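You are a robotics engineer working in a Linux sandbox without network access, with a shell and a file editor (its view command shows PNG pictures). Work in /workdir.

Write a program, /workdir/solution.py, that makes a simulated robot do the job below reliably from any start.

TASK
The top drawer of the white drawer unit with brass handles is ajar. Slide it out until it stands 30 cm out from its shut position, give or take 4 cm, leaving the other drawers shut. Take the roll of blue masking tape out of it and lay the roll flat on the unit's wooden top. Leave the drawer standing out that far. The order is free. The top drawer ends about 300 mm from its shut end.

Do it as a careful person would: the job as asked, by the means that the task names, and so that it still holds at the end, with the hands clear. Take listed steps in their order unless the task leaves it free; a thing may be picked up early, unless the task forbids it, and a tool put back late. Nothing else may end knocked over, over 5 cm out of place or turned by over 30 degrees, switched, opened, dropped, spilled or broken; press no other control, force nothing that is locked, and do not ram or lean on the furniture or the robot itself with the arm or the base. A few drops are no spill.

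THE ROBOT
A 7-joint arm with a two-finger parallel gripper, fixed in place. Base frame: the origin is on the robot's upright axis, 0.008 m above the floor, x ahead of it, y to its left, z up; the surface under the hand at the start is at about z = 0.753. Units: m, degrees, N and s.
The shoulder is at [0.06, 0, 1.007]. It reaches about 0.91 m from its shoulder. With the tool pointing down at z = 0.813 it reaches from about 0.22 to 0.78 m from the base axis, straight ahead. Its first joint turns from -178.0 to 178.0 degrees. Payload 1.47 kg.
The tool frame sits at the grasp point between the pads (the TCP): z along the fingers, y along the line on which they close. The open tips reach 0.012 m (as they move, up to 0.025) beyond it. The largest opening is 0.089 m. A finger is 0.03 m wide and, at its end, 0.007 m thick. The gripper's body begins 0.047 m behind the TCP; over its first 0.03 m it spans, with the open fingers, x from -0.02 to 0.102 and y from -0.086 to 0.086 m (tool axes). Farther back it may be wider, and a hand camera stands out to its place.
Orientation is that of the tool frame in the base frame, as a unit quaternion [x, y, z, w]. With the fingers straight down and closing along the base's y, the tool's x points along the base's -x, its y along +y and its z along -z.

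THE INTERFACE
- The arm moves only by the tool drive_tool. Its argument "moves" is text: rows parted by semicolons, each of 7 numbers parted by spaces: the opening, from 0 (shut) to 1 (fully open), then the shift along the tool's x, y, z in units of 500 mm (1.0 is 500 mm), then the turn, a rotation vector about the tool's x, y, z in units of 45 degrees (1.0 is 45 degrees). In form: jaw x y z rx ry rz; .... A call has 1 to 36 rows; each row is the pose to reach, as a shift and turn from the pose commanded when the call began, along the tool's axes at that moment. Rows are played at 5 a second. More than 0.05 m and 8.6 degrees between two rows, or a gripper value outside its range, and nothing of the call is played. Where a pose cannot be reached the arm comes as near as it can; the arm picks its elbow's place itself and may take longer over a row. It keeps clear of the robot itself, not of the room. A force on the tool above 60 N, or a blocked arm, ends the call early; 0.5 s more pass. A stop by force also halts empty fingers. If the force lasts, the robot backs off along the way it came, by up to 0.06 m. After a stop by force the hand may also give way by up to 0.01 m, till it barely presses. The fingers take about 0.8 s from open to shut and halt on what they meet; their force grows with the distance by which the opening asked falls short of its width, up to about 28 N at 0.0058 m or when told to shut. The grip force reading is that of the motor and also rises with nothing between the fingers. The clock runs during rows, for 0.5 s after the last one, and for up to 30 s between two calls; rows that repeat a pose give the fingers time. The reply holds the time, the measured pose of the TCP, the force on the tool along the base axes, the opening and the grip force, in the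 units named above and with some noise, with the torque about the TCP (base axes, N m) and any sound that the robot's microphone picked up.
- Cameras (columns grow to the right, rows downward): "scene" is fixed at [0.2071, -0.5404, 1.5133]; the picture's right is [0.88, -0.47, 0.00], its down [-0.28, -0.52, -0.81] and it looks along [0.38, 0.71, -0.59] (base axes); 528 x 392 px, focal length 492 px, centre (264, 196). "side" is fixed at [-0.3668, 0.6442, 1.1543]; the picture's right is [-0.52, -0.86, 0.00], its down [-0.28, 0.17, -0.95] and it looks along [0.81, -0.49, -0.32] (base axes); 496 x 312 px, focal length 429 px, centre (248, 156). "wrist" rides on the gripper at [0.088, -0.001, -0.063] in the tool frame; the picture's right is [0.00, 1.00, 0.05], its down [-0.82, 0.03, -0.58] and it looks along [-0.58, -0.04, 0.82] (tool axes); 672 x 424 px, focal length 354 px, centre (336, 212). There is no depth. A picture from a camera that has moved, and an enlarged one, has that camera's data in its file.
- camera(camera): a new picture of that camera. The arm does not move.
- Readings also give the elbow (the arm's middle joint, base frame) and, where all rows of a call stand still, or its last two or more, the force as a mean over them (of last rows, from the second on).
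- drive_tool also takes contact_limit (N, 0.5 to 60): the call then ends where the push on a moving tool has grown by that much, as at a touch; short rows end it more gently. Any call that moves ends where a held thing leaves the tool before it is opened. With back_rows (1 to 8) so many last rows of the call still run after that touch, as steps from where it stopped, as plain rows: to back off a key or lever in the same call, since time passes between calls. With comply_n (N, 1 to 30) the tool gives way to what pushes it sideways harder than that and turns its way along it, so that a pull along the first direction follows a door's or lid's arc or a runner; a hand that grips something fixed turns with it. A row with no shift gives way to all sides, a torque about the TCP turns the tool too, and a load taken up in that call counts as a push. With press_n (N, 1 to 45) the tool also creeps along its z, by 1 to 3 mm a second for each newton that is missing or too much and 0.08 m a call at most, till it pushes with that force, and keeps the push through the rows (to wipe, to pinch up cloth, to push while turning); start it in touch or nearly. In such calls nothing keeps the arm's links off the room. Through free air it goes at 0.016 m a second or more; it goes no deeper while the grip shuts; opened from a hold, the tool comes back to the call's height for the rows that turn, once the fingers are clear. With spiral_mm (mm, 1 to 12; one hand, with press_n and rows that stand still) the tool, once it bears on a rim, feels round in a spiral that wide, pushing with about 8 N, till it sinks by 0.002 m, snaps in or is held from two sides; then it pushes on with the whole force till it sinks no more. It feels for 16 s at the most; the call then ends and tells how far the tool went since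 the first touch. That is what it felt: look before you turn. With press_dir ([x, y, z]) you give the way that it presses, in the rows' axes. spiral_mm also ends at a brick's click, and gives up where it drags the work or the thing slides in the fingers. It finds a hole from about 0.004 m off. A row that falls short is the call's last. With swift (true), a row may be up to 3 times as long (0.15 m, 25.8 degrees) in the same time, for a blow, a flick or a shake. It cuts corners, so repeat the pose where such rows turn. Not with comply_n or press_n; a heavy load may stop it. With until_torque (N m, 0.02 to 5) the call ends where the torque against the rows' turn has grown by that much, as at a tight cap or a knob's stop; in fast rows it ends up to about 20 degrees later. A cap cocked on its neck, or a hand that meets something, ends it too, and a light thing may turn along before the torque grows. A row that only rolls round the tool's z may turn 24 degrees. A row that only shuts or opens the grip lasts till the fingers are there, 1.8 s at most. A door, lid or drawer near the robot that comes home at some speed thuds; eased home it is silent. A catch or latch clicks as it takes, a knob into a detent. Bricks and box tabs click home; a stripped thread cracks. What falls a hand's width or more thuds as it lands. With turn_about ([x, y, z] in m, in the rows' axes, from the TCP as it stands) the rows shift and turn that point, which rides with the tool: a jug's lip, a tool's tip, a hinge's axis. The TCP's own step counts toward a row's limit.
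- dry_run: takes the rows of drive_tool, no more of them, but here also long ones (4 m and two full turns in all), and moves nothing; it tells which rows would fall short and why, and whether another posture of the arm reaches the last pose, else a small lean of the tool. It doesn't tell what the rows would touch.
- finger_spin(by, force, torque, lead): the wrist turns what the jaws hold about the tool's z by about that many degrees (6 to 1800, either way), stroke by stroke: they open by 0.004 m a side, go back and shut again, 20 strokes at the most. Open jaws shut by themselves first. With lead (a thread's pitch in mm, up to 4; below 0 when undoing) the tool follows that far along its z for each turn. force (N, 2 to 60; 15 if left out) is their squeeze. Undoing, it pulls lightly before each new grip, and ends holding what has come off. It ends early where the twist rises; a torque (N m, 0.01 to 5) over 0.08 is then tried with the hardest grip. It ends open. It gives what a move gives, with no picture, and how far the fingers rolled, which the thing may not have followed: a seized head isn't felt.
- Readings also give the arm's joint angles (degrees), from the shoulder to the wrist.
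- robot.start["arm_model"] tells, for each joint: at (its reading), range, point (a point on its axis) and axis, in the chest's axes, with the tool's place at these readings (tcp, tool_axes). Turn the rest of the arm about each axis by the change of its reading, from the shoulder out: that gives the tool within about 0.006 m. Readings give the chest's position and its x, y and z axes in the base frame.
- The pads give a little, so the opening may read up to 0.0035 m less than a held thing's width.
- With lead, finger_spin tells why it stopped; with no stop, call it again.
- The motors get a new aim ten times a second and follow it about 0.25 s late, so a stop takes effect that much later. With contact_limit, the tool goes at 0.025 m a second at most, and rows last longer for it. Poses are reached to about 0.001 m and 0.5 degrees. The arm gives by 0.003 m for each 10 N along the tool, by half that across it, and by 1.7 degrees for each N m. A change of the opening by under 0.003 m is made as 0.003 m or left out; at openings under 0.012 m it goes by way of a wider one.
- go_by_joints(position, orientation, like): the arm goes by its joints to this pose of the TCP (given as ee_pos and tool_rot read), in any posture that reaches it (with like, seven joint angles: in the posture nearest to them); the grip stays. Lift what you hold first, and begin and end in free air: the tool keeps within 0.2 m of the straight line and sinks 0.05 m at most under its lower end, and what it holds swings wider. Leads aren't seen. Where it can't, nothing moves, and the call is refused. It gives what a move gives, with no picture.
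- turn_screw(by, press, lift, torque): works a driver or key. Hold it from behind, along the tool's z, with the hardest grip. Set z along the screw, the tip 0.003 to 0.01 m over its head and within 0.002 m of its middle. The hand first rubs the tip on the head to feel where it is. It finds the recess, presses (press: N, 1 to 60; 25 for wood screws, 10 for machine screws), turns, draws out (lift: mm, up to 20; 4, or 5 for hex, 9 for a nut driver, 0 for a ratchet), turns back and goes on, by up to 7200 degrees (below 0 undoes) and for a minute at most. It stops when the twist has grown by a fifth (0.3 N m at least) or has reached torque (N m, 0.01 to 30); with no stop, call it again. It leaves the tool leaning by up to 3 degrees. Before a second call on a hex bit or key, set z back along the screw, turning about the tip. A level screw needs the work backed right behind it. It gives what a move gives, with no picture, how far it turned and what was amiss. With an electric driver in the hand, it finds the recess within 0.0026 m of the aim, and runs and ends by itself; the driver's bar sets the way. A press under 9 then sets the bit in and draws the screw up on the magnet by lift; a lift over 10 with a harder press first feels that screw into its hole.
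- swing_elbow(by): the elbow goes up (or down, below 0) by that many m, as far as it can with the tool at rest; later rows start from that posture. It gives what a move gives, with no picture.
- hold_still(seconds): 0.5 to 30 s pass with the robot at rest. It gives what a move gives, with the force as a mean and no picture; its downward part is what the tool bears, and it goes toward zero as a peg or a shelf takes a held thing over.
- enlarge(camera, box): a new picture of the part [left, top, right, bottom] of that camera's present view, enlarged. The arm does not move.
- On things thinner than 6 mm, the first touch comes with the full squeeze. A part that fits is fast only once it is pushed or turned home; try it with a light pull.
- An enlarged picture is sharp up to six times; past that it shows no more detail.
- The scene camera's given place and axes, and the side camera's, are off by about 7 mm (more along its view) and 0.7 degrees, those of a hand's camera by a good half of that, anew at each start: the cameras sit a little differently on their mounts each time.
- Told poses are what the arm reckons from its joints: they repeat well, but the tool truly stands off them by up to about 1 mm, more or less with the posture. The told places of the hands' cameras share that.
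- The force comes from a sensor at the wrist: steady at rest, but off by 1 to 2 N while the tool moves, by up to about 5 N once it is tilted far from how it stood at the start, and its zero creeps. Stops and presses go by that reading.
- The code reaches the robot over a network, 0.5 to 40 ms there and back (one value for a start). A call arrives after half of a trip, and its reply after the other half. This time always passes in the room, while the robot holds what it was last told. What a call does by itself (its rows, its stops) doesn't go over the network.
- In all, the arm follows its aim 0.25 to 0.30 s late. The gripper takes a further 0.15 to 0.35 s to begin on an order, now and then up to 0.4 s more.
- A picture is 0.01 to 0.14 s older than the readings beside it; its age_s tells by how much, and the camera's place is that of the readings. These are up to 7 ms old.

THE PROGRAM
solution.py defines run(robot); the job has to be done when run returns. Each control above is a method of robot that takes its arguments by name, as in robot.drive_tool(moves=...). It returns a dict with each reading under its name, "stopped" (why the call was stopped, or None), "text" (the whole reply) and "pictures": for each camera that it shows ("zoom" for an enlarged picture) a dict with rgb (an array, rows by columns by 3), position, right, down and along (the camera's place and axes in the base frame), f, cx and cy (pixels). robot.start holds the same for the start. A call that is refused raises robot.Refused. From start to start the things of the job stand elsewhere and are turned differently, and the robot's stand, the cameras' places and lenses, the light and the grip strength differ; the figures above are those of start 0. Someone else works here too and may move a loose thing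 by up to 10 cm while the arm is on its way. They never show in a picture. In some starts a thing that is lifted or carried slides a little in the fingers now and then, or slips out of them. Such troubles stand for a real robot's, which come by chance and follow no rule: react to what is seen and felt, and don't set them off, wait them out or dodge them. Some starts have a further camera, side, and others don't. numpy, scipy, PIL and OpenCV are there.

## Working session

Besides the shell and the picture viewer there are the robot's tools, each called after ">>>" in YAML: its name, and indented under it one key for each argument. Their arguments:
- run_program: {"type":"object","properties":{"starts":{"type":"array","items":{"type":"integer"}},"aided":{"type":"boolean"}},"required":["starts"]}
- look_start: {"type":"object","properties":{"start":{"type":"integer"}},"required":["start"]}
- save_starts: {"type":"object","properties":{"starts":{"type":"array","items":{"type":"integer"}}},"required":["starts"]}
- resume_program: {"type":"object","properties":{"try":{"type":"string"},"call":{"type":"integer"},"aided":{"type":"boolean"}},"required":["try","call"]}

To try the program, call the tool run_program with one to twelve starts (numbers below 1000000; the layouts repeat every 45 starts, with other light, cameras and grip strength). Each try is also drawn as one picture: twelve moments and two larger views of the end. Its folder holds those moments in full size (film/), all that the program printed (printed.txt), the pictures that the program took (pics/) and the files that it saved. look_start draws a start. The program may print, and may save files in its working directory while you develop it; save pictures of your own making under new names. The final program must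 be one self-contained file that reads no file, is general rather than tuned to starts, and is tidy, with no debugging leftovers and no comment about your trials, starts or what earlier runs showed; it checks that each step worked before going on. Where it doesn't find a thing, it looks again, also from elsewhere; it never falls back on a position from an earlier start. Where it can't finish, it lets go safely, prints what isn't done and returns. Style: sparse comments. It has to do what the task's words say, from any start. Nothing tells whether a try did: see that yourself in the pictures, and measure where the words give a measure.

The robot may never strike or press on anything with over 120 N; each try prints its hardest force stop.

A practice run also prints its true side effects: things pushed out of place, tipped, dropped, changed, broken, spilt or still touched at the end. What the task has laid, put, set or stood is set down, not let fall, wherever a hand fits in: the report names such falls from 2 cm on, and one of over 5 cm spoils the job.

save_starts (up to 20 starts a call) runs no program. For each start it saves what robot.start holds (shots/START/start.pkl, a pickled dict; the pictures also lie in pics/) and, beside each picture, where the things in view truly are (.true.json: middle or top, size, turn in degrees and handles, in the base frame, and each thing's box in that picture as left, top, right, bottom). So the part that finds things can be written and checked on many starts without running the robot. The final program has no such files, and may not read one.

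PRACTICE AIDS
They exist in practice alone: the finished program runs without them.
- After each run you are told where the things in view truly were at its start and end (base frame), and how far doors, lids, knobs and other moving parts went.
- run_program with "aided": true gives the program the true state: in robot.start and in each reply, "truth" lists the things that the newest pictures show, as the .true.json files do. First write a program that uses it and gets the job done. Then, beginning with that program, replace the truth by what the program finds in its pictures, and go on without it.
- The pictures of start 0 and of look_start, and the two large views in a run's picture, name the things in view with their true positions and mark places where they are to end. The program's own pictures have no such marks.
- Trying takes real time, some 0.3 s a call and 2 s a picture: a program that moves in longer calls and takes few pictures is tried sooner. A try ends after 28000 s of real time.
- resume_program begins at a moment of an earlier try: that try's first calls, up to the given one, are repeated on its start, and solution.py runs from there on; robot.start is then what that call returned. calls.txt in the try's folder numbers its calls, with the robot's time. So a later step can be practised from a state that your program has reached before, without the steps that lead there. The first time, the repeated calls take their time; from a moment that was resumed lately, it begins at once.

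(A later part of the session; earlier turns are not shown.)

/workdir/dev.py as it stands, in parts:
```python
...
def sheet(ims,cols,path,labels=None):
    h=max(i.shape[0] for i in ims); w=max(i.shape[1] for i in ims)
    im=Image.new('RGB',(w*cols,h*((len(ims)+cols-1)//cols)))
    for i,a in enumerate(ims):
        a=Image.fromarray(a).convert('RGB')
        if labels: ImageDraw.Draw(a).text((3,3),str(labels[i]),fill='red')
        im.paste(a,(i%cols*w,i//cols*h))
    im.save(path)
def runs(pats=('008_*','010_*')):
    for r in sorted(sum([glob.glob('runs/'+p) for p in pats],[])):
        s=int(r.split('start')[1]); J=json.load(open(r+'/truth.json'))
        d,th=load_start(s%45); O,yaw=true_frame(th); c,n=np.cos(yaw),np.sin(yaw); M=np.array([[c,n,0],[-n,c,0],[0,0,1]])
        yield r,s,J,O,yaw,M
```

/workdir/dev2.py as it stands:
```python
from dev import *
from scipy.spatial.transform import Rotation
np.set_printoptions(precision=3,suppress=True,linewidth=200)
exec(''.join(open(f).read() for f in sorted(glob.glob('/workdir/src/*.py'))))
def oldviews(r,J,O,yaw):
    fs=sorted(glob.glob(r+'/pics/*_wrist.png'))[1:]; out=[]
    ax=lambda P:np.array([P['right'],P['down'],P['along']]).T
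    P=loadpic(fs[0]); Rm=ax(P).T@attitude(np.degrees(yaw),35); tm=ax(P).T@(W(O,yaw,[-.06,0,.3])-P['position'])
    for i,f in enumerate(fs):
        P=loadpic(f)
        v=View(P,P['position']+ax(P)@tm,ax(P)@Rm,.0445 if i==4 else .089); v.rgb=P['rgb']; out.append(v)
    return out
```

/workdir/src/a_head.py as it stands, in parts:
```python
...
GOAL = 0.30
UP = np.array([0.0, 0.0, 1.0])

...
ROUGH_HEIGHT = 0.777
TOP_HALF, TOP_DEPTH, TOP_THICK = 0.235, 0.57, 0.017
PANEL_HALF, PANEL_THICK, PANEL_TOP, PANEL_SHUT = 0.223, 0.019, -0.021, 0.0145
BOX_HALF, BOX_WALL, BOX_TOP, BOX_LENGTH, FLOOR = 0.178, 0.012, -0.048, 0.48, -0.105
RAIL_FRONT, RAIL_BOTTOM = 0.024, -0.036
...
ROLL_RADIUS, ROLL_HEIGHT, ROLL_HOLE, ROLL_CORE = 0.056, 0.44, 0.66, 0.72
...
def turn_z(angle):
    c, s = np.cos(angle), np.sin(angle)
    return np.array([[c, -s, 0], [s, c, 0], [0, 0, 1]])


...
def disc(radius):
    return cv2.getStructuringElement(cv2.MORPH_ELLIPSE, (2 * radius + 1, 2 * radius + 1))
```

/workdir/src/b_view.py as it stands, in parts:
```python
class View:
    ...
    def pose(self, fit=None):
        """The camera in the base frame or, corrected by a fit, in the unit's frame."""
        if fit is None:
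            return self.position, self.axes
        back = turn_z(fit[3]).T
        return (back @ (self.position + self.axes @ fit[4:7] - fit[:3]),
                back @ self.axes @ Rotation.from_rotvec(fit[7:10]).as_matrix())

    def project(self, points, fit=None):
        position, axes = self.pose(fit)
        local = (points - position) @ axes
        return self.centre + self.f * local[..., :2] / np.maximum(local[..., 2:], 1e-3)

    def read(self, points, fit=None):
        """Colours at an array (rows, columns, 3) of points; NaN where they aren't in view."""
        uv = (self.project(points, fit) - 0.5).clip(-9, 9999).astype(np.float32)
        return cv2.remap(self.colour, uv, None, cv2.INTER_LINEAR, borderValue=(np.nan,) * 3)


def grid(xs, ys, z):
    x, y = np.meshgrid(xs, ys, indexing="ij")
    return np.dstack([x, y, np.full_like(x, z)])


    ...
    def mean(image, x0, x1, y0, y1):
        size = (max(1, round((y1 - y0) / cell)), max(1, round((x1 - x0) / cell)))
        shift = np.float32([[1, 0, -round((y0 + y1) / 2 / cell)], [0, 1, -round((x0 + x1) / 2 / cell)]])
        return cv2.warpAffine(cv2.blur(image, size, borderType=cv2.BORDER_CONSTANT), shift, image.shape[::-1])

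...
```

```bash
cd /workdir && cat >> src/b_view.py <<'EOF'
def unit_edges(eye, opening):
    """Points on the unit's outline: place, outward normal, colour cue and whether they ride with the drawer."""
    wood, white = (0.3, 1.0, 0.0), (1.0, -0.5, 0.0)
    panel = PANEL_SHUT - opening
    front = -TOP_THICK if eye[0] < 0 else 0.0
    lines = [((0, -0.22, front), (0, 0.22, front), (-1, 0, 0), wood, 0, 30)]
    for side in (-1, 1):
        z = -TOP_THICK if side * eye[1] > TOP_HALF else 0.0
        x, y = panel + side * PANEL_THICK / 2, side * PANEL_HALF
        lines += [((0.01, side * TOP_HALF, z), (0.4, side * TOP_HALF, z), (0, side, 0), wood, 0, 30),
                  ((x, -0.2, PANEL_TOP), (x, 0.2, PANEL_TOP), (side, 0, 0), white, 1, 20),
                  ((panel - 0.003, y, PANEL_TOP), (panel + 0.003, y, PANEL_TOP), (0, side, 0), white, 1, 3)]
    rows = [(point, normal, cue, rides) for a, b, normal, cue, rides, count in lines
            for point in np.linspace(a, b, count)]
    return [np.array(column, float) for column in zip(*rows)]


def refine_unit(views, fit):
    """Fit to the pictures' edges: origin (3), yaw, the camera's shift (3) and turn (3) on its mount, opening."""
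    for reach in (0.016, 0.010, 0.006, 0.004):
        offsets = np.arange(-reach, reach + 1e-6, 0.0005)
        matches = []
        for view in views:
            points, normals, cues, rides = unit_edges(view.pose(fit)[0], fit[10])
            tangents = np.cross(UP, normals)
            scan = points[:, None] + offsets[:, None] * normals[:, None]
            contrast = np.mean([view.read(scan + (t * tangents - 0.001 * normals)[:, None], fit)
                                - view.read(scan + (t * tangents + 0.001 * normals)[:, None], fit)
                                for t in (-0.003, 0, 0.003)], axis=0)
            contrast = (contrast * cues[:, None]).sum(axis=2)
            found = points + offsets[contrast.argmax(axis=1), None] * normals
            pixels = view.project(found, fit)
            across = (view.project(found + 0.01 * tangents, fit) - pixels)[:, ::-1] * (1, -1)
            across /= np.linalg.norm(across, axis=1, keepdims=True) + 1e-9
            keep = contrast.max(axis=1) > 0.05
            matches.append((view, points[keep], np.outer(rides[keep], (1, 0, 0)), pixels[keep], across[keep]))

        def residuals(trial):
            misses = [((view.project(points + slide * (fit[10] - trial[10]), trial) - pixels) * across).sum(axis=1)
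                      for view, points, slide, pixels, across in matches]
            return np.concatenate(misses + [np.tile(np.r_[trial[4:7] / 0.008, trial[7:10] / 0.014], 8)])

        result = least_squares(residuals, fit, loss="cauchy", f_scale=reach * 200, x_scale=0.01)
        fit = result.x
    misses = result.fun[:-48]
    return fit, (np.abs(misses) < 1.5).sum() / max(len(misses), 60)


EOF
cat > t13.py <<'EOF'
from dev2 import *
import time
S=np.array([.06,0,1.007]); F={}; E=[]
for r,s,J,O,yaw,M in runs():
    V=oldviews(r,J,O,yaw); fit=np.r_[O[:2]+np.random.uniform(-.008,.008,2),ROUGH_HEIGHT,yaw+.015,np.zeros(6),.058]; o=''
    for v in (V[:1],V[:4]):
        t=time.time(); fit,q=refine_unit(v,fit)
        o+=' | %.2f %s %.1f %.4f'%(q,np.round(1000*M@(fit[:3]-O),1),np.degrees(fit[3]-yaw),fit[10])
    F[s]=fit; E.append(1000*M@(fit[:3]-O))
    print(s,o,np.round(fit[4:7]*1000,1),np.round(np.degrees(fit[7:10]),2),round(time.time()-t,1))
print(np.mean(E,0),np.std(E,0))
pickle.dump(F,open('fits.pkl','wb'))
EOF
python t13.py
```

```text
45  | 0.92 [-1.2  4.5 -5. ] 0.4 0.0581 | 0.90 [-5.6  3.4 -5.8] 0.2 0.0583 [-5.1  2.6 -0.4] [-0.52  0.71  0.05] 0.1
48  | 0.93 [-2.6  5.6  3.3] 0.2 0.0580 | 0.92 [-2.1 -0.4  6.5] 0.0 0.0584 [ 2.8 -1.2 -4.1] [-0.48  0.33  0.12] 0.1
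49  | 0.95 [-3.1  3.  -1.3] 0.2 0.0581 | 0.91 [-2.3 -1.5  1.9] 0.4 0.0583 [ 0.8  0.2 -2.8] [-0.12  0.43 -0.2 ] 0.1
50  | 0.94 [-3.7  1.3 -4.6] 0.4 0.0580 | 0.90 [-5.6  0.8 -5.5] -0.1 0.0584 [-8.1  0.9 -0.4] [-0.37  0.97  0.3 ] 0.1
52  | 0.99 [-6.3 -0.9  3.1] -0.5 0.0582 | 0.94 [-2.7  1.8  9.5] -0.2 0.0588 [-2.3 -2.5 -6.1] [-0.24 -0.02 -0.35] 0.1
54  | 0.93 [ 0.3 -1.7  3.4] 0.4 0.0582 | 0.93 [-1.2  0.1  5. ] 0.1 0.0588 [-2.3  1.3 -1.6] [-0.44  0.07  0.28] 0.1
55  | 0.98 [-0.7  4.2  1.6] -0.1 0.0585 | 0.90 [-1.8 -3.   5.3] 0.2 0.0590 [ 1.8  1.5 -3.7] [-0.08  0.66 -0.38] 0.1
62  | 0.97 [-5.1  5.3 -4.5] 0.0 0.0580 | 0.92 [-2.7 -0.5  6.1] -0.2 0.0583 [  0.3  -1.8 -10.5] [-0.08  0.54  0.18] 0.1
53  | 0.88 [-6.5  1.1 -8.2] -0.0 0.0583 | 0.86 [ 0.5 -1.5 -2.7] 0.1 0.0582 [-0.  -3.9 -2.6] [ 0.01  0.25 -0.11] 0.1
56  | 0.98 [ 2.6 -1.7 -1.9] 0.0 0.0581 | 0.97 [ 0.1 -1.1 -0.2] -0.1 0.0587 [ 0.3  2.5 -2. ] [-0.58  0.02  0.04] 0.1
57  | 0.93 [-0.9 -0.3 -5.3] -0.2 0.0581 | 0.91 [-3.6 -1.4 11.3] -0.1 0.0588 [ -5.7  -0.8 -17.8] [-0.89  0.74 -0.14] 0.1
58  | 0.96 [-1.8 -1.2  5.3] 0.1 0.0580 | 0.97 [-2.   0.9  6.1] 0.0 0.0584 [-2.1  0.8 -0.5] [-0.5   0.01  0.07] 0.1
59  | 0.98 [-3.1  4.6 -5.8] 0.3 0.0587 | 0.94 [ 1.3 -3.1 -6. ] -0.1 0.0585 [ 2.6 -4.6  0.7] [-0.06  0.56  0.22] 0.1
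61  | 0.93 [0.5 0.8 3.8] 0.2 0.0580 | 0.89 [-1.7 -0.3  6.7] 0.2 0.0580 [-1.   2.4 -2.8] [-0.42  0.21  0.02] 0.1
63  | 0.95 [-3.9  4.3 -3.1] 0.3 0.0581 | 0.96 [-5.4  1.3 14.9] 0.1 0.0584 [  0.4   1.8 -17.5] [-0.31  0.16  0.23] 0.1
64  | 0.98 [-2.2  9.  -4.7] -0.2 0.0583 | 0.92 [-0.6  1.5  0.7] -0.3 0.0583 [ 1.5 -0.9 -4.8] [-0.1   0.64  0.14] 0.1
65  | 0.93 [-4.1  1.3 -4.1] -0.0 0.0581 | 0.92 [-1.   0.2  0.2] -0.2 0.0584 [ 0.8 -1.7 -3.6] [-0.06  0.04  0.14] 0.1
[-2.14  -0.169  3.173] [1.976 1.646 5.912]
```

```bash
cd /workdir && cat > t14.py <<'EOF'
from dev2 import *
F=pickle.load(open('fits.pkl','rb')); D=[]
lab=np.r_[[0]*30,[1]*30,[2]*20,[3]*3,[4]*30,[5]*20,[6]*3]
for r,s,J,O,yaw,M in runs():
    V=oldviews(r,J,O,yaw); fit=F[s]; ms=[]
    for k,view in enumerate(V[:5]):
        offsets=np.arange(-.005,.00501,.00025)
        points, normals, cues, rides = unit_edges(view.pose(fit)[0], fit[10]); tangents=np.cross(UP,normals)
        scan = points[:, None] + offsets[:, None] * normals[:, None]
        contrast = np.mean([view.read(scan + (t * tangents - 0.001 * normals)[:, None], fit)- view.read(scan + (t * tangents + 0.001 * normals)[:, None], fit) for t in (-0.003, 0, 0.003)], axis=0)
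        contrast = (contrast * cues[:, None]).sum(axis=2)
        found = points + offsets[contrast.argmax(axis=1), None] * normals
        pixels = view.project(found, fit); across = (view.project(found + 0.01 * tangents, fit) - pixels)[:, ::-1] * (1, -1); across /= np.linalg.norm(across, axis=1, keepdims=True) + 1e-9
        keep = contrast.max(axis=1) > 0.05
        ms.append((view,points[keep],normals[keep],lab[keep],pixels[keep],across[keep]))
    D.append((O,yaw,ms,s))
def res(x,split=False):
    g=x[:12]; out=[]
    for i,(O,yaw,ms,s) in enumerate(D):
        c=x[12+10*i:22+10*i]; fit=np.r_[O+c[:3],yaw+c[3],c[4:]]
        for k,(v,p,n,l,px,ac) in enumerate(ms):
            q=p+n*g[l][:,None]; q[:,2]+=np.isin(l,(2,3,5,6))*g[7]+((l==0)&(p[:,2]<0))*g[8]+g[11]
            e=((v.project(q,fit)+g[9:11]*100-px)*ac).sum(1)
            out.append((k,l,e) if split else e)
        if not split: out.append(np.tile(np.r_[c[:3]/.001,c[3]/.003,c[4:7]/.008,c[7:]/.014],8))
    return out if split else np.concatenate(out)
r=least_squares(res,np.zeros(12+10*len(D)),loss='cauchy',x_scale=.01,max_nfev=25)
print('front,right,outer,rend,left,inner,lend,panelz,thick,du,dv,dz',r.x[:12]*1000)
C=r.x[12:].reshape(-1,10); print(C.mean(0)*1000); print(C.std(0)*1000)
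o=res(r.x,True)
for k in range(5): print(k,[round(float(np.median(np.concatenate([e[l==j] for kk,l,e in o if kk==k]+[[0]]))),2) for j in range(7)])
pickle.dump({d[3]:np.r_[d[0]+c[:3],d[1]+c[3],c[4:],.06] for d,c in zip(D,C)},open('truefits.pkl','wb'))
EOF
time python t14.py
```

```text
front,right,outer,rend,left,inner,lend,panelz,thick,du,dv,dz [ 0.182  3.295 -0.393  2.57   0.426 -0.646 -1.128  1.986  6.266  0.159 10.201 -3.893]
[-0.07  -0.051  0.001  0.308  2.116 -0.4   -0.511 -3.788  3.465  0.84 ]
[0.721 0.331 0.096 1.467 2.958 2.393 3.884 3.707 4.71  3.58 ]
0 [0.23, -0.01, 0.3, -0.58, -0.02, 0.58, -0.05]
1 [0.13, -0.3, -0.04, 0.0, 0.08, -0.1, 0.0]
2 [0.0, 0.08, 0.0, 0.0, 0.0, 0.0, 0.0]
3 [-0.14, -0.04, 0.06, 0.29, 0.0, -0.09, 0.0]
4 [-0.12, 0.0, -0.22, 0.0, 0.0, -0.18, 0.0]
real	0m24.653s
user	0m29.447s
sys	0m0.520s
```

```bash
cd /workdir; python - <<'EOF'
s=open('src/b_view.py').read()
s=s.replace('def refine_unit(views, fit):','def refine_unit(views, fit, height=None):')
s=s.replace('''            return np.concatenate(misses + [np.tile(np.r_[trial[4:7] / 0.008, trial[7:10] / 0.014], 8)])
''','''            felt = 0.0 if height is None else (trial[2] - height) / 0.003
            return np.concatenate(misses + [np.tile(np.r_[felt, trial[4:7] / 0.012, trial[7:10] / 0.018], 100)])
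''')
s=s.replace('result.fun[:-48]','result.fun[:-700]')
s=s.replace('''    for reach in (0.016, 0.010, 0.006, 0.004):
''','''    if height is not None:
        fit = np.r_[fit[:2], height, fit[3:]]
    for reach in (0.016, 0.010, 0.006, 0.004):
''')
open('src/b_view.py','w').write(s)
s=open('src/a_head.py').read()
s=s.replace('0.235, 0.57, 0.017','0.236, 0.57, 0.016').replace('0.223, 0.019, -0.021, 0.0145','0.223, 0.018, -0.022, 0.0148')
open('src/a_head.py','w').write(s)
EOF
sed -i 's/for v in (V\[:1\],V\[:4\]):/for v,h in ((V[:4],None),(V[:5],O[2]-.001)):/; s/refine_unit(v,fit)/refine_unit(v,fit,h)/' t13.py; python t13.py | cut -c1-100
cat > t15.py <<'EOF'
from dev2 import *
F=pickle.load(open('fits.pkl','rb')); ims=[]
for r,s,J,O,yaw,M in list(runs())[::3]:
    V=oldviews(r,J,O,yaw); g=grid(np.arange(.56,0,-.0025),np.arange(.26,-.26,-.0025),0.)
    for v in V[:3]:
        ims.append(cv2.remap(v.rgb,(v.project(g,F[s])-.5).astype(np.float32),None,cv2.INTER_LINEAR))
sheet(ims,6,'pics/w.png')
EOF
python t15.py
```

```text
45  | 0.88 [-2.   1.7 -6.1] 0.2 0.0589 | 0.78 [-0.6  0.2 -1.2] 0.1 0.0580 [ 1.5  0.3 -3.9] [-0.02  0
48  | 0.90 [-1.6 -0.7  2.5] 0.1 0.0590 | 0.90 [-0.9 -1.7 -0.8] 0.1 0.0588 [4.1 0.4 2.1] [-0.14  0.37
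49  | 0.87 [-1.4 -1.6 -1.6] 0.4 0.0592 | 0.84 [-1.5 -1.4 -1. ] 0.4 0.0592 [ 2.3  0.2 -1. ] [ 0.02  0
50  | 0.82 [ 0.4 -2.7 -5.1] 0.1 0.0590 | 0.82 [ 0.7 -3.  -1.2] -0.0 0.0592 [ 0.5 -2.4 -3.5] [0.06 0.
52  | 0.92 [-1.8  1.3  2.6] -0.2 0.0590 | 0.92 [-1.3  0.9 -0.8] -0.3 0.0591 [-1.6 -1.7  2.9] [-0.01 
54  | 0.91 [-0.5 -0.8  1.3] 0.2 0.0593 | 0.93 [ 0.1 -1.4 -0.9] 0.2 0.0594 [-1.6  1.8  3.1] [-0.18  0
55  | 0.87 [-1.1 -1.8  0.8] 0.1 0.0594 | 0.90 [-1.  -2.2 -0.9] 0.1 0.0594 [3.5 1.  1.2] [ 0.01  0.36
62  | 0.90 [-0.5 -1.6 -3.8] -0.2 0.0592 | 0.87 [-0.9 -1.1 -1.1] -0.2 0.0594 [ 3.7 -1.9 -4.1] [0.1  0
53  | 0.89 [-1.3  1.  -7.8] -0.0 0.0592 | 0.86 [ 1.  -1.5 -1.2] 0.0 0.0589 [ 0.6 -3.5 -4.8] [ 0.15  
56  | 0.97 [ 0.7 -1.6 -4. ] -0.1 0.0589 | 0.94 [ 0.3 -1.  -1.2] -0.1 0.0592 [ 0.7  3.9 -2.2] [-0.36 
57  | 0.86 [ 1.2 -3.8 -5.3] -0.2 0.0591 | 0.83 [ 0.2 -2.7 -1.2] -0.4 0.0586 [ 0.1  1.3 -4.6] [-0.22 
58  | 0.95 [-1.6  0.5  3.4] 0.1 0.0589 | 0.95 [-0.6 -0.5 -0.8] 0.1 0.0590 [-0.7  1.8  5.1] [-0.21  0
59  | 0.90 [ 0.1 -1.3 -7.3] -0.1 0.0594 | 0.81 [-1.5  0.2 -1.2] 0.1 0.0596 [ 2.  -1.3 -4.7] [0.03 0.
61  | 0.94 [-0.  -1.7  3.3] 0.2 0.0587 | 0.93 [ 1.2 -2.6 -0.7] 0.2 0.0592 [1.9 2.3 3.6] [-0.23  0.16
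63  | 0.91 [-3.8 -0.5 -3. ] 0.2 0.0591 | 0.90 [-2.9 -1.2 -1.1] 0.2 0.0593 [ 3.6  1.6 -2.2] [-0.09  0
64  | 0.94 [ 0.6  1.2 -4.2] -0.3 0.0590 | 0.91 [ 0.   2.  -1.2] -0.4 0.0591 [ 3.  -0.3 -4.1] [0.02 0
65  | 0.91 [-0.4 -0.9 -4.1] -0.2 0.0590 | 0.88 [-0.9 -0.2 -1.2] -0.2 0.0592 [ 0.1 -0.8 -3. ] [0.04 0
[-0.504 -1.022 -1.032] [1.018 1.296 0.176]
```

View /workdir/pics/w.png

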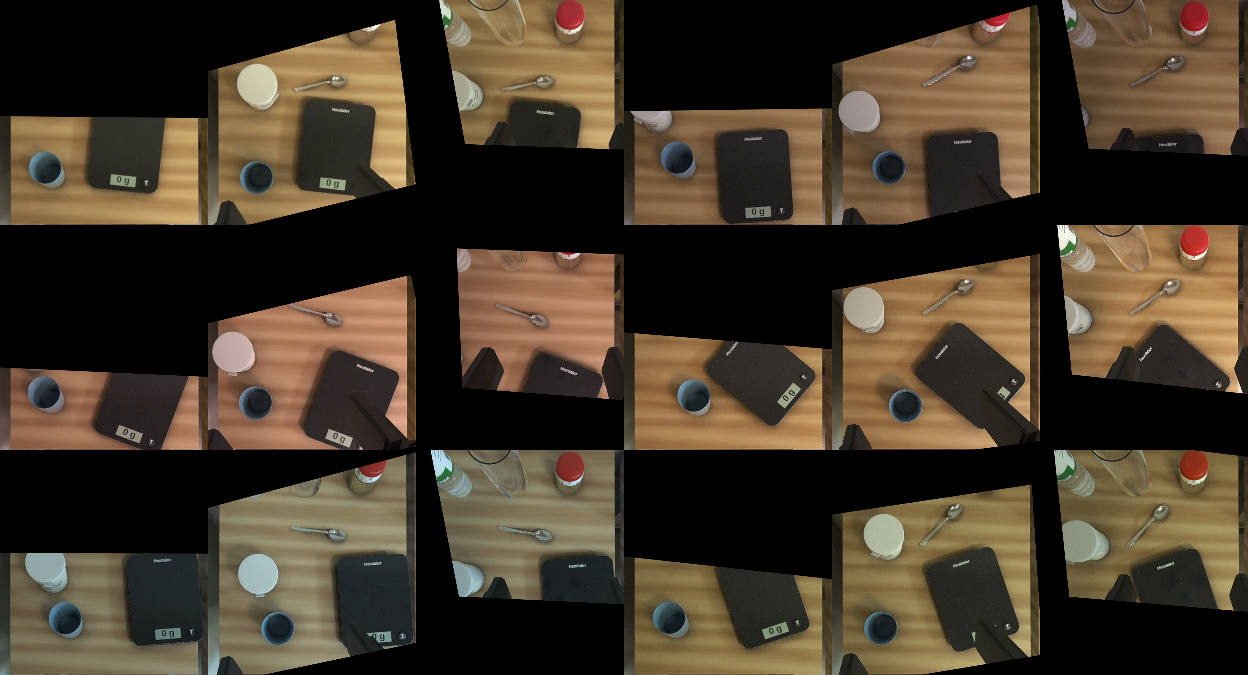

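```bash
cd /workdir && cat > src/c_maps.py <<'EOF'
def furniture(opening):
    """The unit as boxes, each a low and a high corner."""
    inner = PANEL_SHUT - opening + PANEL_THICK / 2
    boxes = [((0, -TOP_HALF, -TOP_THICK), (TOP_DEPTH, TOP_HALF, 0)),
             ((RAIL_FRONT, -TOP_HALF, RAIL_BOTTOM), (TOP_DEPTH, TOP_HALF, 0)),
             ((inner - PANEL_THICK, -PANEL_HALF, -0.2), (inner, PANEL_HALF, PANEL_TOP)),
             ((inner, -BOX_HALF, -0.2), (inner + BOX_WALL, BOX_HALF, BOX_TOP))]
    for side in (-1, 1):
        boxes += [((inner, side * BOX_HALF, -0.2), (TOP_DEPTH, side * (BOX_HALF + BOX_WALL), BOX_TOP)),
                  ((RAIL_FRONT, side * (BOX_HALF + BOX_WALL), -0.2), (TOP_DEPTH, side * TOP_HALF, 0))]
    return np.sort(np.array(boxes, float), axis=1)


def box_distance(points, boxes):
    nearest = np.inf
    for low, high in boxes:
        outside = np.maximum(low - points, points - high)
        nearest = np.minimum(nearest, np.linalg.norm(outside.clip(0), axis=-1) + outside.max(axis=-1).clip(None, 0))
    return nearest


def hidden(eye, points, boxes):
    covered = np.zeros(points.shape[:-1], bool)
    rays = points - eye + 1e-9
    for low, high in boxes:
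        a, b = (low - 0.002 - eye) / rays, (high + 0.002 - eye) / rays
        enter, leave = np.minimum(a, b).max(axis=-1), np.maximum(a, b).min(axis=-1)
        covered |= (enter < leave) & (enter < 1) & (leave > 0)
    return covered


class Clutter:
    """Loose things on a level surface, as masks over a grid with the height of each."""

    def __init__(self, points, layers):
        self.corner = points[0, 0]
        self.layers = [(CELL * (ndimage.distance_transform_edt(~mask) - ndimage.distance_transform_edt(mask)), height)
                       for mask, height in layers if mask.any()]

    def distance(self, points):
        local = points - self.corner
        nearest = np.full(points.shape[:-1], 1.0)
        for field, height in self.layers:
            cells = np.rint(local[..., :2] / CELL).astype(int)
            inside = cells.clip(0, np.array(field.shape) - 1)
            beside = field[inside[..., 0], inside[..., 1]] + CELL * np.abs(cells - inside).max(axis=-1)
            above = local[..., 2] - height
            gap = np.hypot(beside.clip(0), above.clip(0)) + np.maximum(beside, above).clip(None, 0)
            nearest = np.minimum(nearest, gap)
        return nearest


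def morph(mask, operation, radius):
    return cv2.morphologyEx(mask.astype(np.uint8), operation, disc(radius)) > 0


def map_top(views, fit):
    """Whatever shows as smooth wood in one of the views is free."""
    points = grid(np.arange(0.006, 0.52, CELL), np.arange(0.008 - TOP_HALF, TOP_HALF - 0.007, CELL), 0.0)
    free, dark, known = (np.zeros(points.shape[:2], bool) for _ in range(3))
    for view in views:
        colour = view.read(points, fit)
        seen = np.isfinite(colour[..., 0])
        if seen.sum() < 2000:
            continue
        wood = np.median(colour[colour[..., 1] > np.nanmedian(colour[..., 1])], axis=0)
        light, warm, green = (colour - wood).transpose(2, 0, 1).astype(np.float32)
        smooth = cv2.GaussianBlur(np.nan_to_num(light), (0, 0), 1.2) / (cv2.GaussianBlur(np.float32(seen), (0, 0), 1.2) + 1e-6)
        other = (np.abs(warm - 0.2 * light) > 0.3) | (np.abs(green) > 0.15) | (np.abs(light - smooth) > 0.06)
        other = ndimage.binary_fill_holes(morph(other, cv2.MORPH_CLOSE, 3))
        labels, _ = ndimage.label(other, np.ones((3, 3)))
        other &= np.bincount(labels.ravel())[labels] > 5
        free |= seen & ~other
        dark |= (light < -0.4) & (warm < -0.4)
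        known |= seen
    taken = ~morph(free, cv2.MORPH_OPEN, 3)
    scale = morph(morph(ndimage.binary_fill_holes(dark & taken), cv2.MORPH_OPEN, 15), cv2.MORPH_DILATE, 8)
    far = points[..., 0] > 0.41
    return Clutter(points, [(taken, 0.021), (taken & ~scale, 0.065), (taken & far, 0.25)])


def roll_depths(eye, points, roll):
    """For rays through points on the level of the roll's top: how far inside its outline, and outside its core."""
    x, y, level, radius = roll
    start = points[..., :2] - (x, y)
    run = (points - eye)[..., :2] * ROLL_HEIGHT * radius / (eye[2] - points[..., 2:])
    along = (-(start * run).sum(axis=-1) / ((run * run).sum(axis=-1) + 1e-12)).clip(0, 1)
    return (radius - np.linalg.norm(start + along[..., None] * run, axis=-1),
            np.linalg.norm(start, axis=-1) - ROLL_CORE * radius)


def onto_roll(eye, rays, roll):
    return eye + rays * (roll[2] + ROLL_HEIGHT * roll[3] - eye[2]) / rays[..., 2:]


def map_floor(views, fit, opening, roll):
    """Coloured things on the drawer's white floor, apart from the roll."""
    points = grid(np.arange(RAIL_FRONT + BOX_WALL - opening, 0.1, CELL), np.arange(-BOX_HALF, BOX_HALF, CELL), FLOOR)
    free, taken = (np.zeros(points.shape[:2], bool) for _ in range(2))
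    for view in views:
        eye = view.pose(fit)[0]
        colour = view.read(points, fit)
        seen = np.isfinite(colour[..., 0]) & ~hidden(eye, points, furniture(opening))
        seen &= roll_depths(eye, onto_roll(eye, points - eye, roll), roll)[0] < -0.002
        if seen.sum() > 500:
            other = colour[..., 1] > np.percentile(colour[..., 1][seen], 40) + 0.35
            free |= seen & ~morph(other, cv2.MORPH_DILATE, 1)
            taken |= seen & other
    taken &= ~free
    ruler = morph(morph(taken, cv2.MORPH_OPEN, 4), cv2.MORPH_DILATE, 2)
    return Clutter(points, [(taken, 0.003), (taken & ~ruler, 0.015)])


def find_roll(views, fit, white, opening, level, radius=None, near=None):
    """The roll as (x, y, level of its underside, radius) and the quality of the match, or (None, 0)."""
    sights = []
    for view in views:
        eye, axes = view.pose(fit)
        colour = view.colour[1::3, 1::3] - white
        v, u = np.mgrid[1.5:view.colour.shape[0]:3, 1.5:view.colour.shape[1]:3]
        rays = np.dstack([u - view.centre[0], v - view.centre[1], np.full_like(u, view.f)]) @ axes.T
        blue = ((-colour[..., 1] / 2 - colour[..., 2] - 0.3) / 0.2).clip(0, 1)
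        points = onto_roll(eye, rays, (0, 0, level, radius or ROLL_RADIUS))
        keep = np.isfinite(blue) & (rays[..., 2] < 0) & ~hidden(eye, points, furniture(opening))
        keep &= (np.abs(points[..., 1]) < TOP_HALF + 0.04) & (points[..., 0] < TOP_DEPTH)
        keep &= points[..., 0] > (-opening if level < RAIL_BOTTOM else -0.05)
        sights.append((eye, rays[keep], blue[keep], points[keep, :2]))
    spots = np.vstack([points[blue > 0.9] for _, _, blue, points in sights])
    if near is not None:
        spots = spots[np.linalg.norm(spots - near[:2], axis=1) < 0.09]
    if len(spots) < 30:
        return None, 0.0
    some = spots[::len(spots) // 200 + 1]
    close = np.linalg.norm(some[:, None] - some, axis=2) < 0.11
    seed = some[close[close.sum(axis=1).argmax()]].mean(axis=0)
    for k, (eye, rays, blue, points) in enumerate(sights):
        keep = np.flatnonzero(np.linalg.norm(points - seed, axis=1) < 0.125)
        keep = keep[np.linspace(0, len(keep) - 1, min(len(keep), 5000)).astype(int)]
        sights[k] = eye, rays[keep], blue[keep]
    observed = np.concatenate([blue for _, _, blue in sights])

    def render(roll, soft=0.001):
        depths = [np.minimum(*roll_depths(eye, onto_roll(eye, rays, roll), roll)) for eye, rays, _ in sights]
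        return 0.5 + 0.5 * np.tanh(np.concatenate(depths) / soft)

    def residuals(roll, soft):
        ties = (roll[2:] - (level, radius or ROLL_RADIUS)) / (0.002 if len(views) > 1 else 0.0001, 0.0002 if radius else 0.001)
        return np.r_[render(roll, soft) - observed, ties]

    steps = np.arange(-0.06, 0.061, 0.01)
    roll = min((np.r_[seed + (dx, dy), level, radius or ROLL_RADIUS] for dx in steps for dy in steps),
               key=lambda trial: np.square(render(trial, 0.004) - observed).sum())
    for soft in (0.003, 0.001):
        roll = least_squares(residuals, roll, args=(soft,), x_scale=0.01).x
    model = render(roll)
    quality = np.minimum(model, observed).sum() / np.maximum(model, observed).sum()
    return (roll, quality) if quality > 0.45 and 0.045 < roll[3] < 0.068 else (None, 0.0)


def measure_opening(view, fit, expected):
    """Where the bright upper face of the drawer's front panel lies, or None."""
    openings = np.arange(max(0.03, expected - 0.15), expected + 0.1, 0.001)
    ys = np.r_[np.arange(-0.218, -0.195, 0.002), np.arange(-0.17, 0.17, 0.008), np.arange(0.196, 0.219, 0.002)]

    def light(offset):
        return view.read(grid(PANEL_SHUT - openings + offset, ys, PANEL_TOP), fit)[..., 0]

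    edges = [np.nan_to_num(np.tanh((light(side * 0.006) - light(side * 0.012)) / 0.15)).mean(axis=1) for side in (-1, 1)]
    score = np.minimum(*edges) + 0.5 * np.maximum(*edges) - np.abs(openings - expected)
    return openings[score.argmax()] if score.max() > 0.35 else None


EOF
sed -i 's/^UP = np.array(\[0.0, 0.0, 1.0\])/UP = np.array([0.0, 0.0, 1.0])\nCELL = 0.003/' src/a_head.py
cat > t16.py <<'EOF'
from dev2 import *
import time
F=pickle.load(open('fits.pkl','rb')); ims=[]
for r,s,J,O,yaw,M in runs():
    V=oldviews(r,J,O,yaw); fit=F[s]; C=map_top(V[:4],fit)
    g=grid(np.arange(.52,0,-.0025),np.arange(.26,-.26,-.0025),0.); im=np.zeros(g.shape,np.uint8)
    for v in (V[0],V[1],V[2]):
        a=cv2.remap(v.rgb,(v.project(g,fit)-.5).astype(np.float32),None,cv2.INTER_LINEAR); ok=np.isfinite(v.read(g,fit)[...,0]); im[ok]=a[ok]
    for z,c in((0,(0,255,0)),(.04,(255,0,255))):
        m=(C.distance(g+[0,0,z])<0).astype(np.uint8); cv2.drawContours(im,cv2.findContours(m,cv2.RETR_LIST,cv2.CHAIN_APPROX_NONE)[0],-1,c,1)
    ims.append(im)
    white=np.nanmedian(V[0].read(grid([PANEL_SHUT-fit[10]],np.arange(-.2,.2,.01),PANEL_TOP),fit)[0],axis=0)
    op=J['T']['top drawer']['now']; t=time.time()
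    o=''
    for vs in (V[5:6],V[6:7],V[5:7]):
        roll,q=find_roll(vs,fit,white,op,FLOOR); T=J['T'].get('masking tape')
        if roll is None: o+=' | none'; continue
        c=turn_z(fit[3]).T@(T['centre']-fit[:3]); o+=' | %.2f %s'%(q,np.round(1000*(roll-[c[0],c[1],FLOOR,T['size'][0]/2])).astype(int))
    m=measure_opening(V[5] if '008' in r else V[6],fit,op+.03)
    print(s,op,m and round(m-op,3),o,T and (np.round(c,3),round(T['size'][2]/T['size'][0]*2,3)),round(time.time()-t,1))
sheet(ims,6,'pics/w.png')
EOF
python t16.py
```

```text
45 0.3017 0.0  | none | none | none None 0.1
48 0.3032 -0.003  | none | none | none None 0.1
49 0.2975 -0.037  | 0.83 [0 2 0 0] | 0.84 [-1  1  0  0] | 0.83 [0 1 0 0] (array([-0.054,  0.004, -0.091]), 0.441) 0.6
50 0.3 0.001  | 0.81 [1 1 0 0] | 0.81 [ 1 -2  0  0] | 0.80 [ 1 -1 -4  0] (array([-0.074, -0.036, -0.093]), 0.44) 0.7
52 0.3011 0.0  | 0.79 [-1  0  0  0] | 0.79 [0 2 0 0] | 0.79 [-1  1  1  0] (array([-0.127,  0.018, -0.093]), 0.442) 0.8
54 0.3019 0.0  | none | none | none None 0.1
55 0.3012 -0.039  | none | none | none (array([255,   0, 255]), 0.45) 0.1
62 0.3019 0.0  | 0.89 [-1 -1  0 -2] | 0.88 [-4 -1  0 -3] | 0.88 [-3 -1  1 -3] (array([ 0.035, -0.003, -0.092]), 0.444) 0.6
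53 0.3317 0.0  | 0.87 [-3  1  0 -1] | 0.82 [ 1  1  0 -1] | 0.84 [ 2  1 -3  0] (array([-0.011,  0.048, -0.092]), 0.441) 0.8
56 0.3751 -0.001  | 0.87 [ 0  1  0 -1] | 0.81 [ 0  0  0 -1] | 0.84 [ 0  0  0 -1] (array([ 0.002, -0.037, -0.092]), 0.444) 0.7
57 0.3026 -0.036  | 0.85 [-1  0  0 -1] | 0.75 [2 1 0 0] | 0.81 [ 3 -1 -3  0] (array([-0.039, -0.053, -0.093]), 0.453) 0.8
58 0.2851 -0.036  | 0.85 [2 1 0 0] | 0.78 [2 0 0 0] | 0.82 [2 0 0 0] (array([-0.019, -0.035, -0.093]), 0.442) 0.7
59 0.3543 0.001  | 0.79 [ 2 -2  0  0] | none | 0.69 [ 0 -1  3 -1] (array([-0.119, -0.029, -0.091]), 0.441) 0.6
61 0.3764 0.0  | 0.86 [-2  2  0 -1] | 0.85 [-2  2  0 -3] | 0.85 [ 0  1 -1 -1] (array([ 0.012, -0.035, -0.091]), 0.444) 0.7
63 0.3437 -0.001  | 0.88 [ 4 -3  0  0] | 0.80 [ 1 -2  0  0] | 0.84 [ 1 -1  2 -1] (array([-0.041, -0.093, -0.092]), 0.442) 0.7
64 0.3743 None  | 0.81 [-3  1  0 -2] | 0.90 [-3  1  0 -4] | 0.83 [-1  0 -1 -1] (array([ 0.041, -0.015, -0.092]), 0.45) 1.6
65 0.3235 -0.001  | 0.79 [-4  1  0 -2] | 0.80 [-3  0  0 -3] | 0.79 [-2  0 -1 -2] (array([ 0.022, -0.116, -0.092]), 0.448) 0.8
```

View /workdir/pics/w.png

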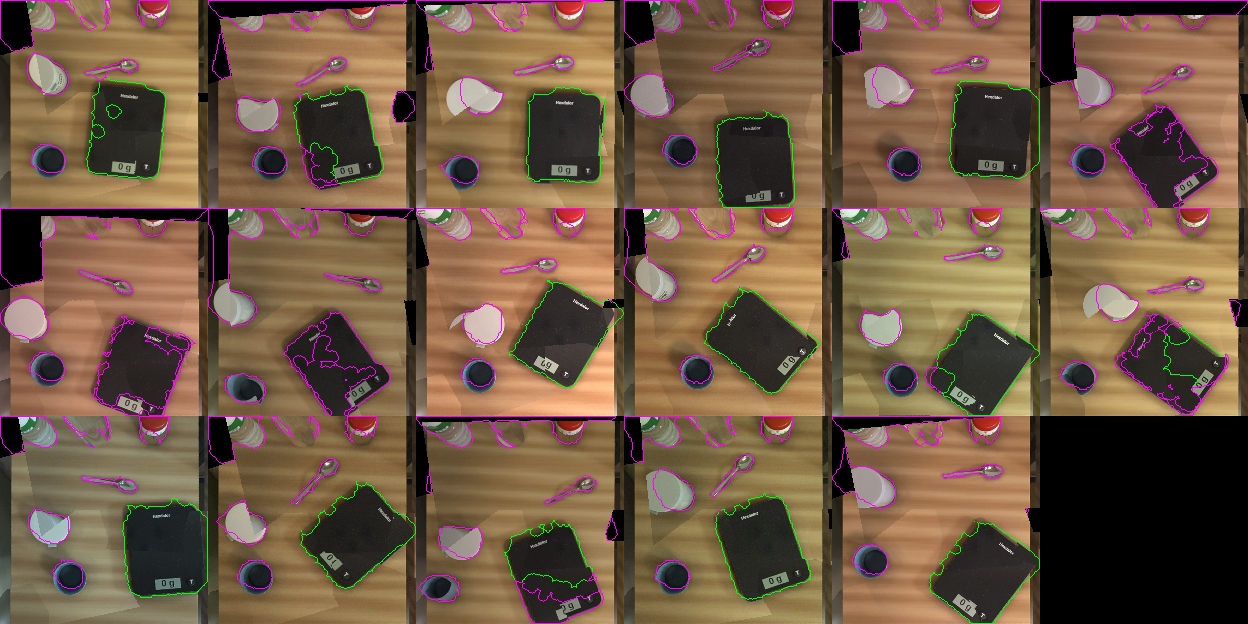

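```bash
cd /workdir; cat > t17.py <<'EOF'
from dev2 import *
F=pickle.load(open('fits.pkl','rb')); ims=[]; im2=[]
for r,s,J,O,yaw,M in runs():
    V=oldviews(r,J,O,yaw); fit=F[s]
    g=grid(np.arange(.01,.42,.003),np.arange(-.22,.22,.003),0.); H=np.zeros((110,140))
    for v in V[:4]:
        c=v.read(g,fit); c=c[np.isfinite(c[...,0])]; wood=np.median(c[c[:,1]>np.percentile(c[:,1],60)],0); c=c-wood
        H+=np.histogram2d(-c[:,1],c[:,0],(110,140),((-.6,1.6),(-2,.8)))[0]
    im=cv2.applyColorMap((np.log1p(H)*40).clip(0,255).astype(np.uint8),cv2.COLORMAP_JET)[...,::-1].copy(); im[30,::3]=255; im[45,::3]=255; im[::3,100]=255; im[::3,50]=255; ims.append(im)
    op=J['T']['top drawer']['now']; v=V[5] if '008' in r else V[6]
    g=grid(PANEL_SHUT-op+np.arange(-.05,.09,.001),np.arange(.26,-.26,-.003),PANEL_TOP)
    im2.append(cv2.remap(v.rgb,(v.project(g,fit)-.5).astype(np.float32),None,cv2.INTER_LINEAR).transpose(1,0,2))
sheet([np.vstack(p) for p in zip(ims,im2)],9,'pics/w.png')
EOF
python t17.py
```

```text
(no output)
```

View /workdir/pics/w.png

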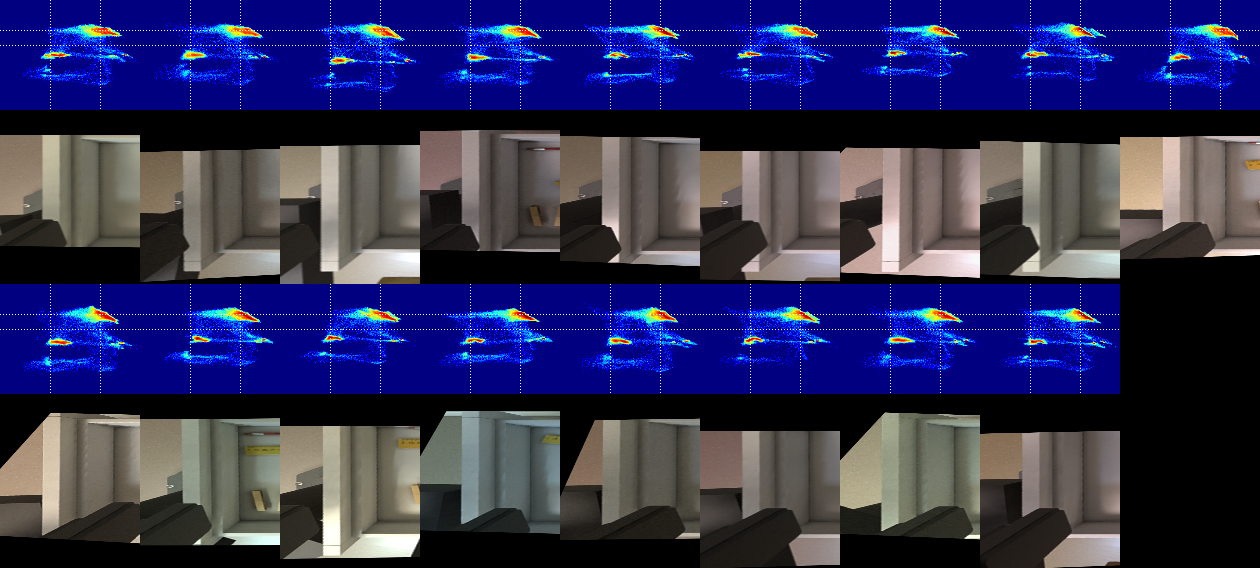

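```bash
cd /workdir && python - <<'EOF'
s=open('src/c_maps.py').read()
s=s.replace("other = (np.abs(warm - 0.2 * light) > 0.3) | (np.abs(green) > 0.15) | (np.abs(light - smooth) > 0.06)","other = (np.abs(warm) > 0.26) | (np.abs(green) > 0.15) | (np.abs(light - smooth) > 0.06)")
s=s.replace("colour[..., 1] > np.nanmedian(colour[..., 1])","colour[..., 1] > np.nanpercentile(colour[..., 1], 60)")
s=s.replace("(light < -0.4) & (warm < -0.4)","(light < -0.3) & (warm < -0.26)")
s=s.replace("free, dark, known = (np.zeros(points.shape[:2], bool) for _ in range(3))","free, dark = (np.zeros(points.shape[:2], bool) for _ in range(2))").replace("        known |= seen\n","")
i=s.index('def measure_opening')
s=s[:i]+'''def measure_opening(view, fit, expected):
    """The opening, from the bright upper face of the front panel with the room beyond it; or None."""
    openings = np.arange(max(0.03, expected - 0.15), expected + 0.1, 0.001)

    def strip(offset):
        return view.read(grid(PANEL_SHUT - openings + offset, np.arange(-0.21, 0.21, 0.005), PANEL_TOP), fit)

    def share(evidence):
        return np.nansum(np.tanh(evidence), axis=1) / np.isfinite(evidence).sum(axis=1).clip(30)

    outer = strip(-0.006) - strip(-0.012)
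    inner = strip(0.006) - strip(0.012)
    beyond = np.maximum(np.linalg.norm(outer[..., 1:], axis=2) / 0.08, outer[..., 0] / 0.5)
    score = beyond_share = share(beyond)
    score = 2 * beyond_share + share(inner[..., 0] / 0.15) - np.abs(openings - expected)
    print('  sc %.2f %.2f'%(score.max(), score[np.abs(openings-openings[score.argmax()])>.012].max()),end=' ')  # DEV
    return openings[score.argmax()] if score.max() > 1.5 else None


'''
s=s.replace('''    score = beyond_share = share(beyond)
    score = 2 * beyond_share +''','''    score = 2 * share(beyond) +''')
open('src/c_maps.py','w').write(s)
EOF
sed -i 's/for vs in (V\[5:6\],V\[6:7\],V\[5:7\]):/for vs in (V[5:7],):/' t16.py
python - <<'EOF'
s=open('/workdir/t16.py').read()
s=s.replace("    m=measure","""    if roll is not None:
        C=map_floor(V[5:7],fit,op,roll); g=grid(np.arange(.1,-.36,-.0025),np.arange(.2,-.2,-.0025),FLOOR); v=V[5]
        im=cv2.remap(v.rgb,(v.project(g,fit)-.5).astype(np.float32),None,cv2.INTER_LINEAR)
        for z,cc in((0,(0,255,0)),(.01,(255,0,255))):
            m=(C.distance(g+[0,0,z])<0).astype(np.uint8); cv2.drawContours(im,cv2.findContours(m,cv2.RETR_LIST,cv2.CHAIN_APPROX_NONE)[0],-1,cc,1)
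        im2.append(im)
    m=measure""").replace("ims=[]","ims=[]; im2=[]").replace(",o,T and",") #")+"sheet(im2,7,'pics/z.png')\n"
open('/workdir/t16.py','w').write(s)
EOF
python t16.py
```

```text
  sc 2.65 1.99 45 0.3017 -0.001
  sc 2.76 1.45 48 0.3032 -0.002
  sc 2.77 1.53 49 0.2975 0.0
  sc 2.85 1.68 50 0.3 0.0
  sc 2.77 1.64 52 0.3011 0.0
  sc 2.69 1.48 54 0.3019 -0.001
  sc 2.61 1.40 55 0.3012 -0.002
  sc 2.67 1.66 62 0.3019 -0.001
  sc 2.92 1.52 53 0.3317 -0.001
  sc 2.76 1.38 56 0.3751 -0.002
  sc 2.68 1.65 57 0.3026 0.0
  sc 2.49 1.74 58 0.2851 -0.002
  sc 2.78 1.43 59 0.3543 0.0
  sc 2.90 1.50 61 0.3764 -0.001
  sc 2.89 1.32 63 0.3437 -0.001
  sc 2.70 1.36 64 0.3743 0.0
  sc 2.91 1.68 65 0.3235 0.001
```

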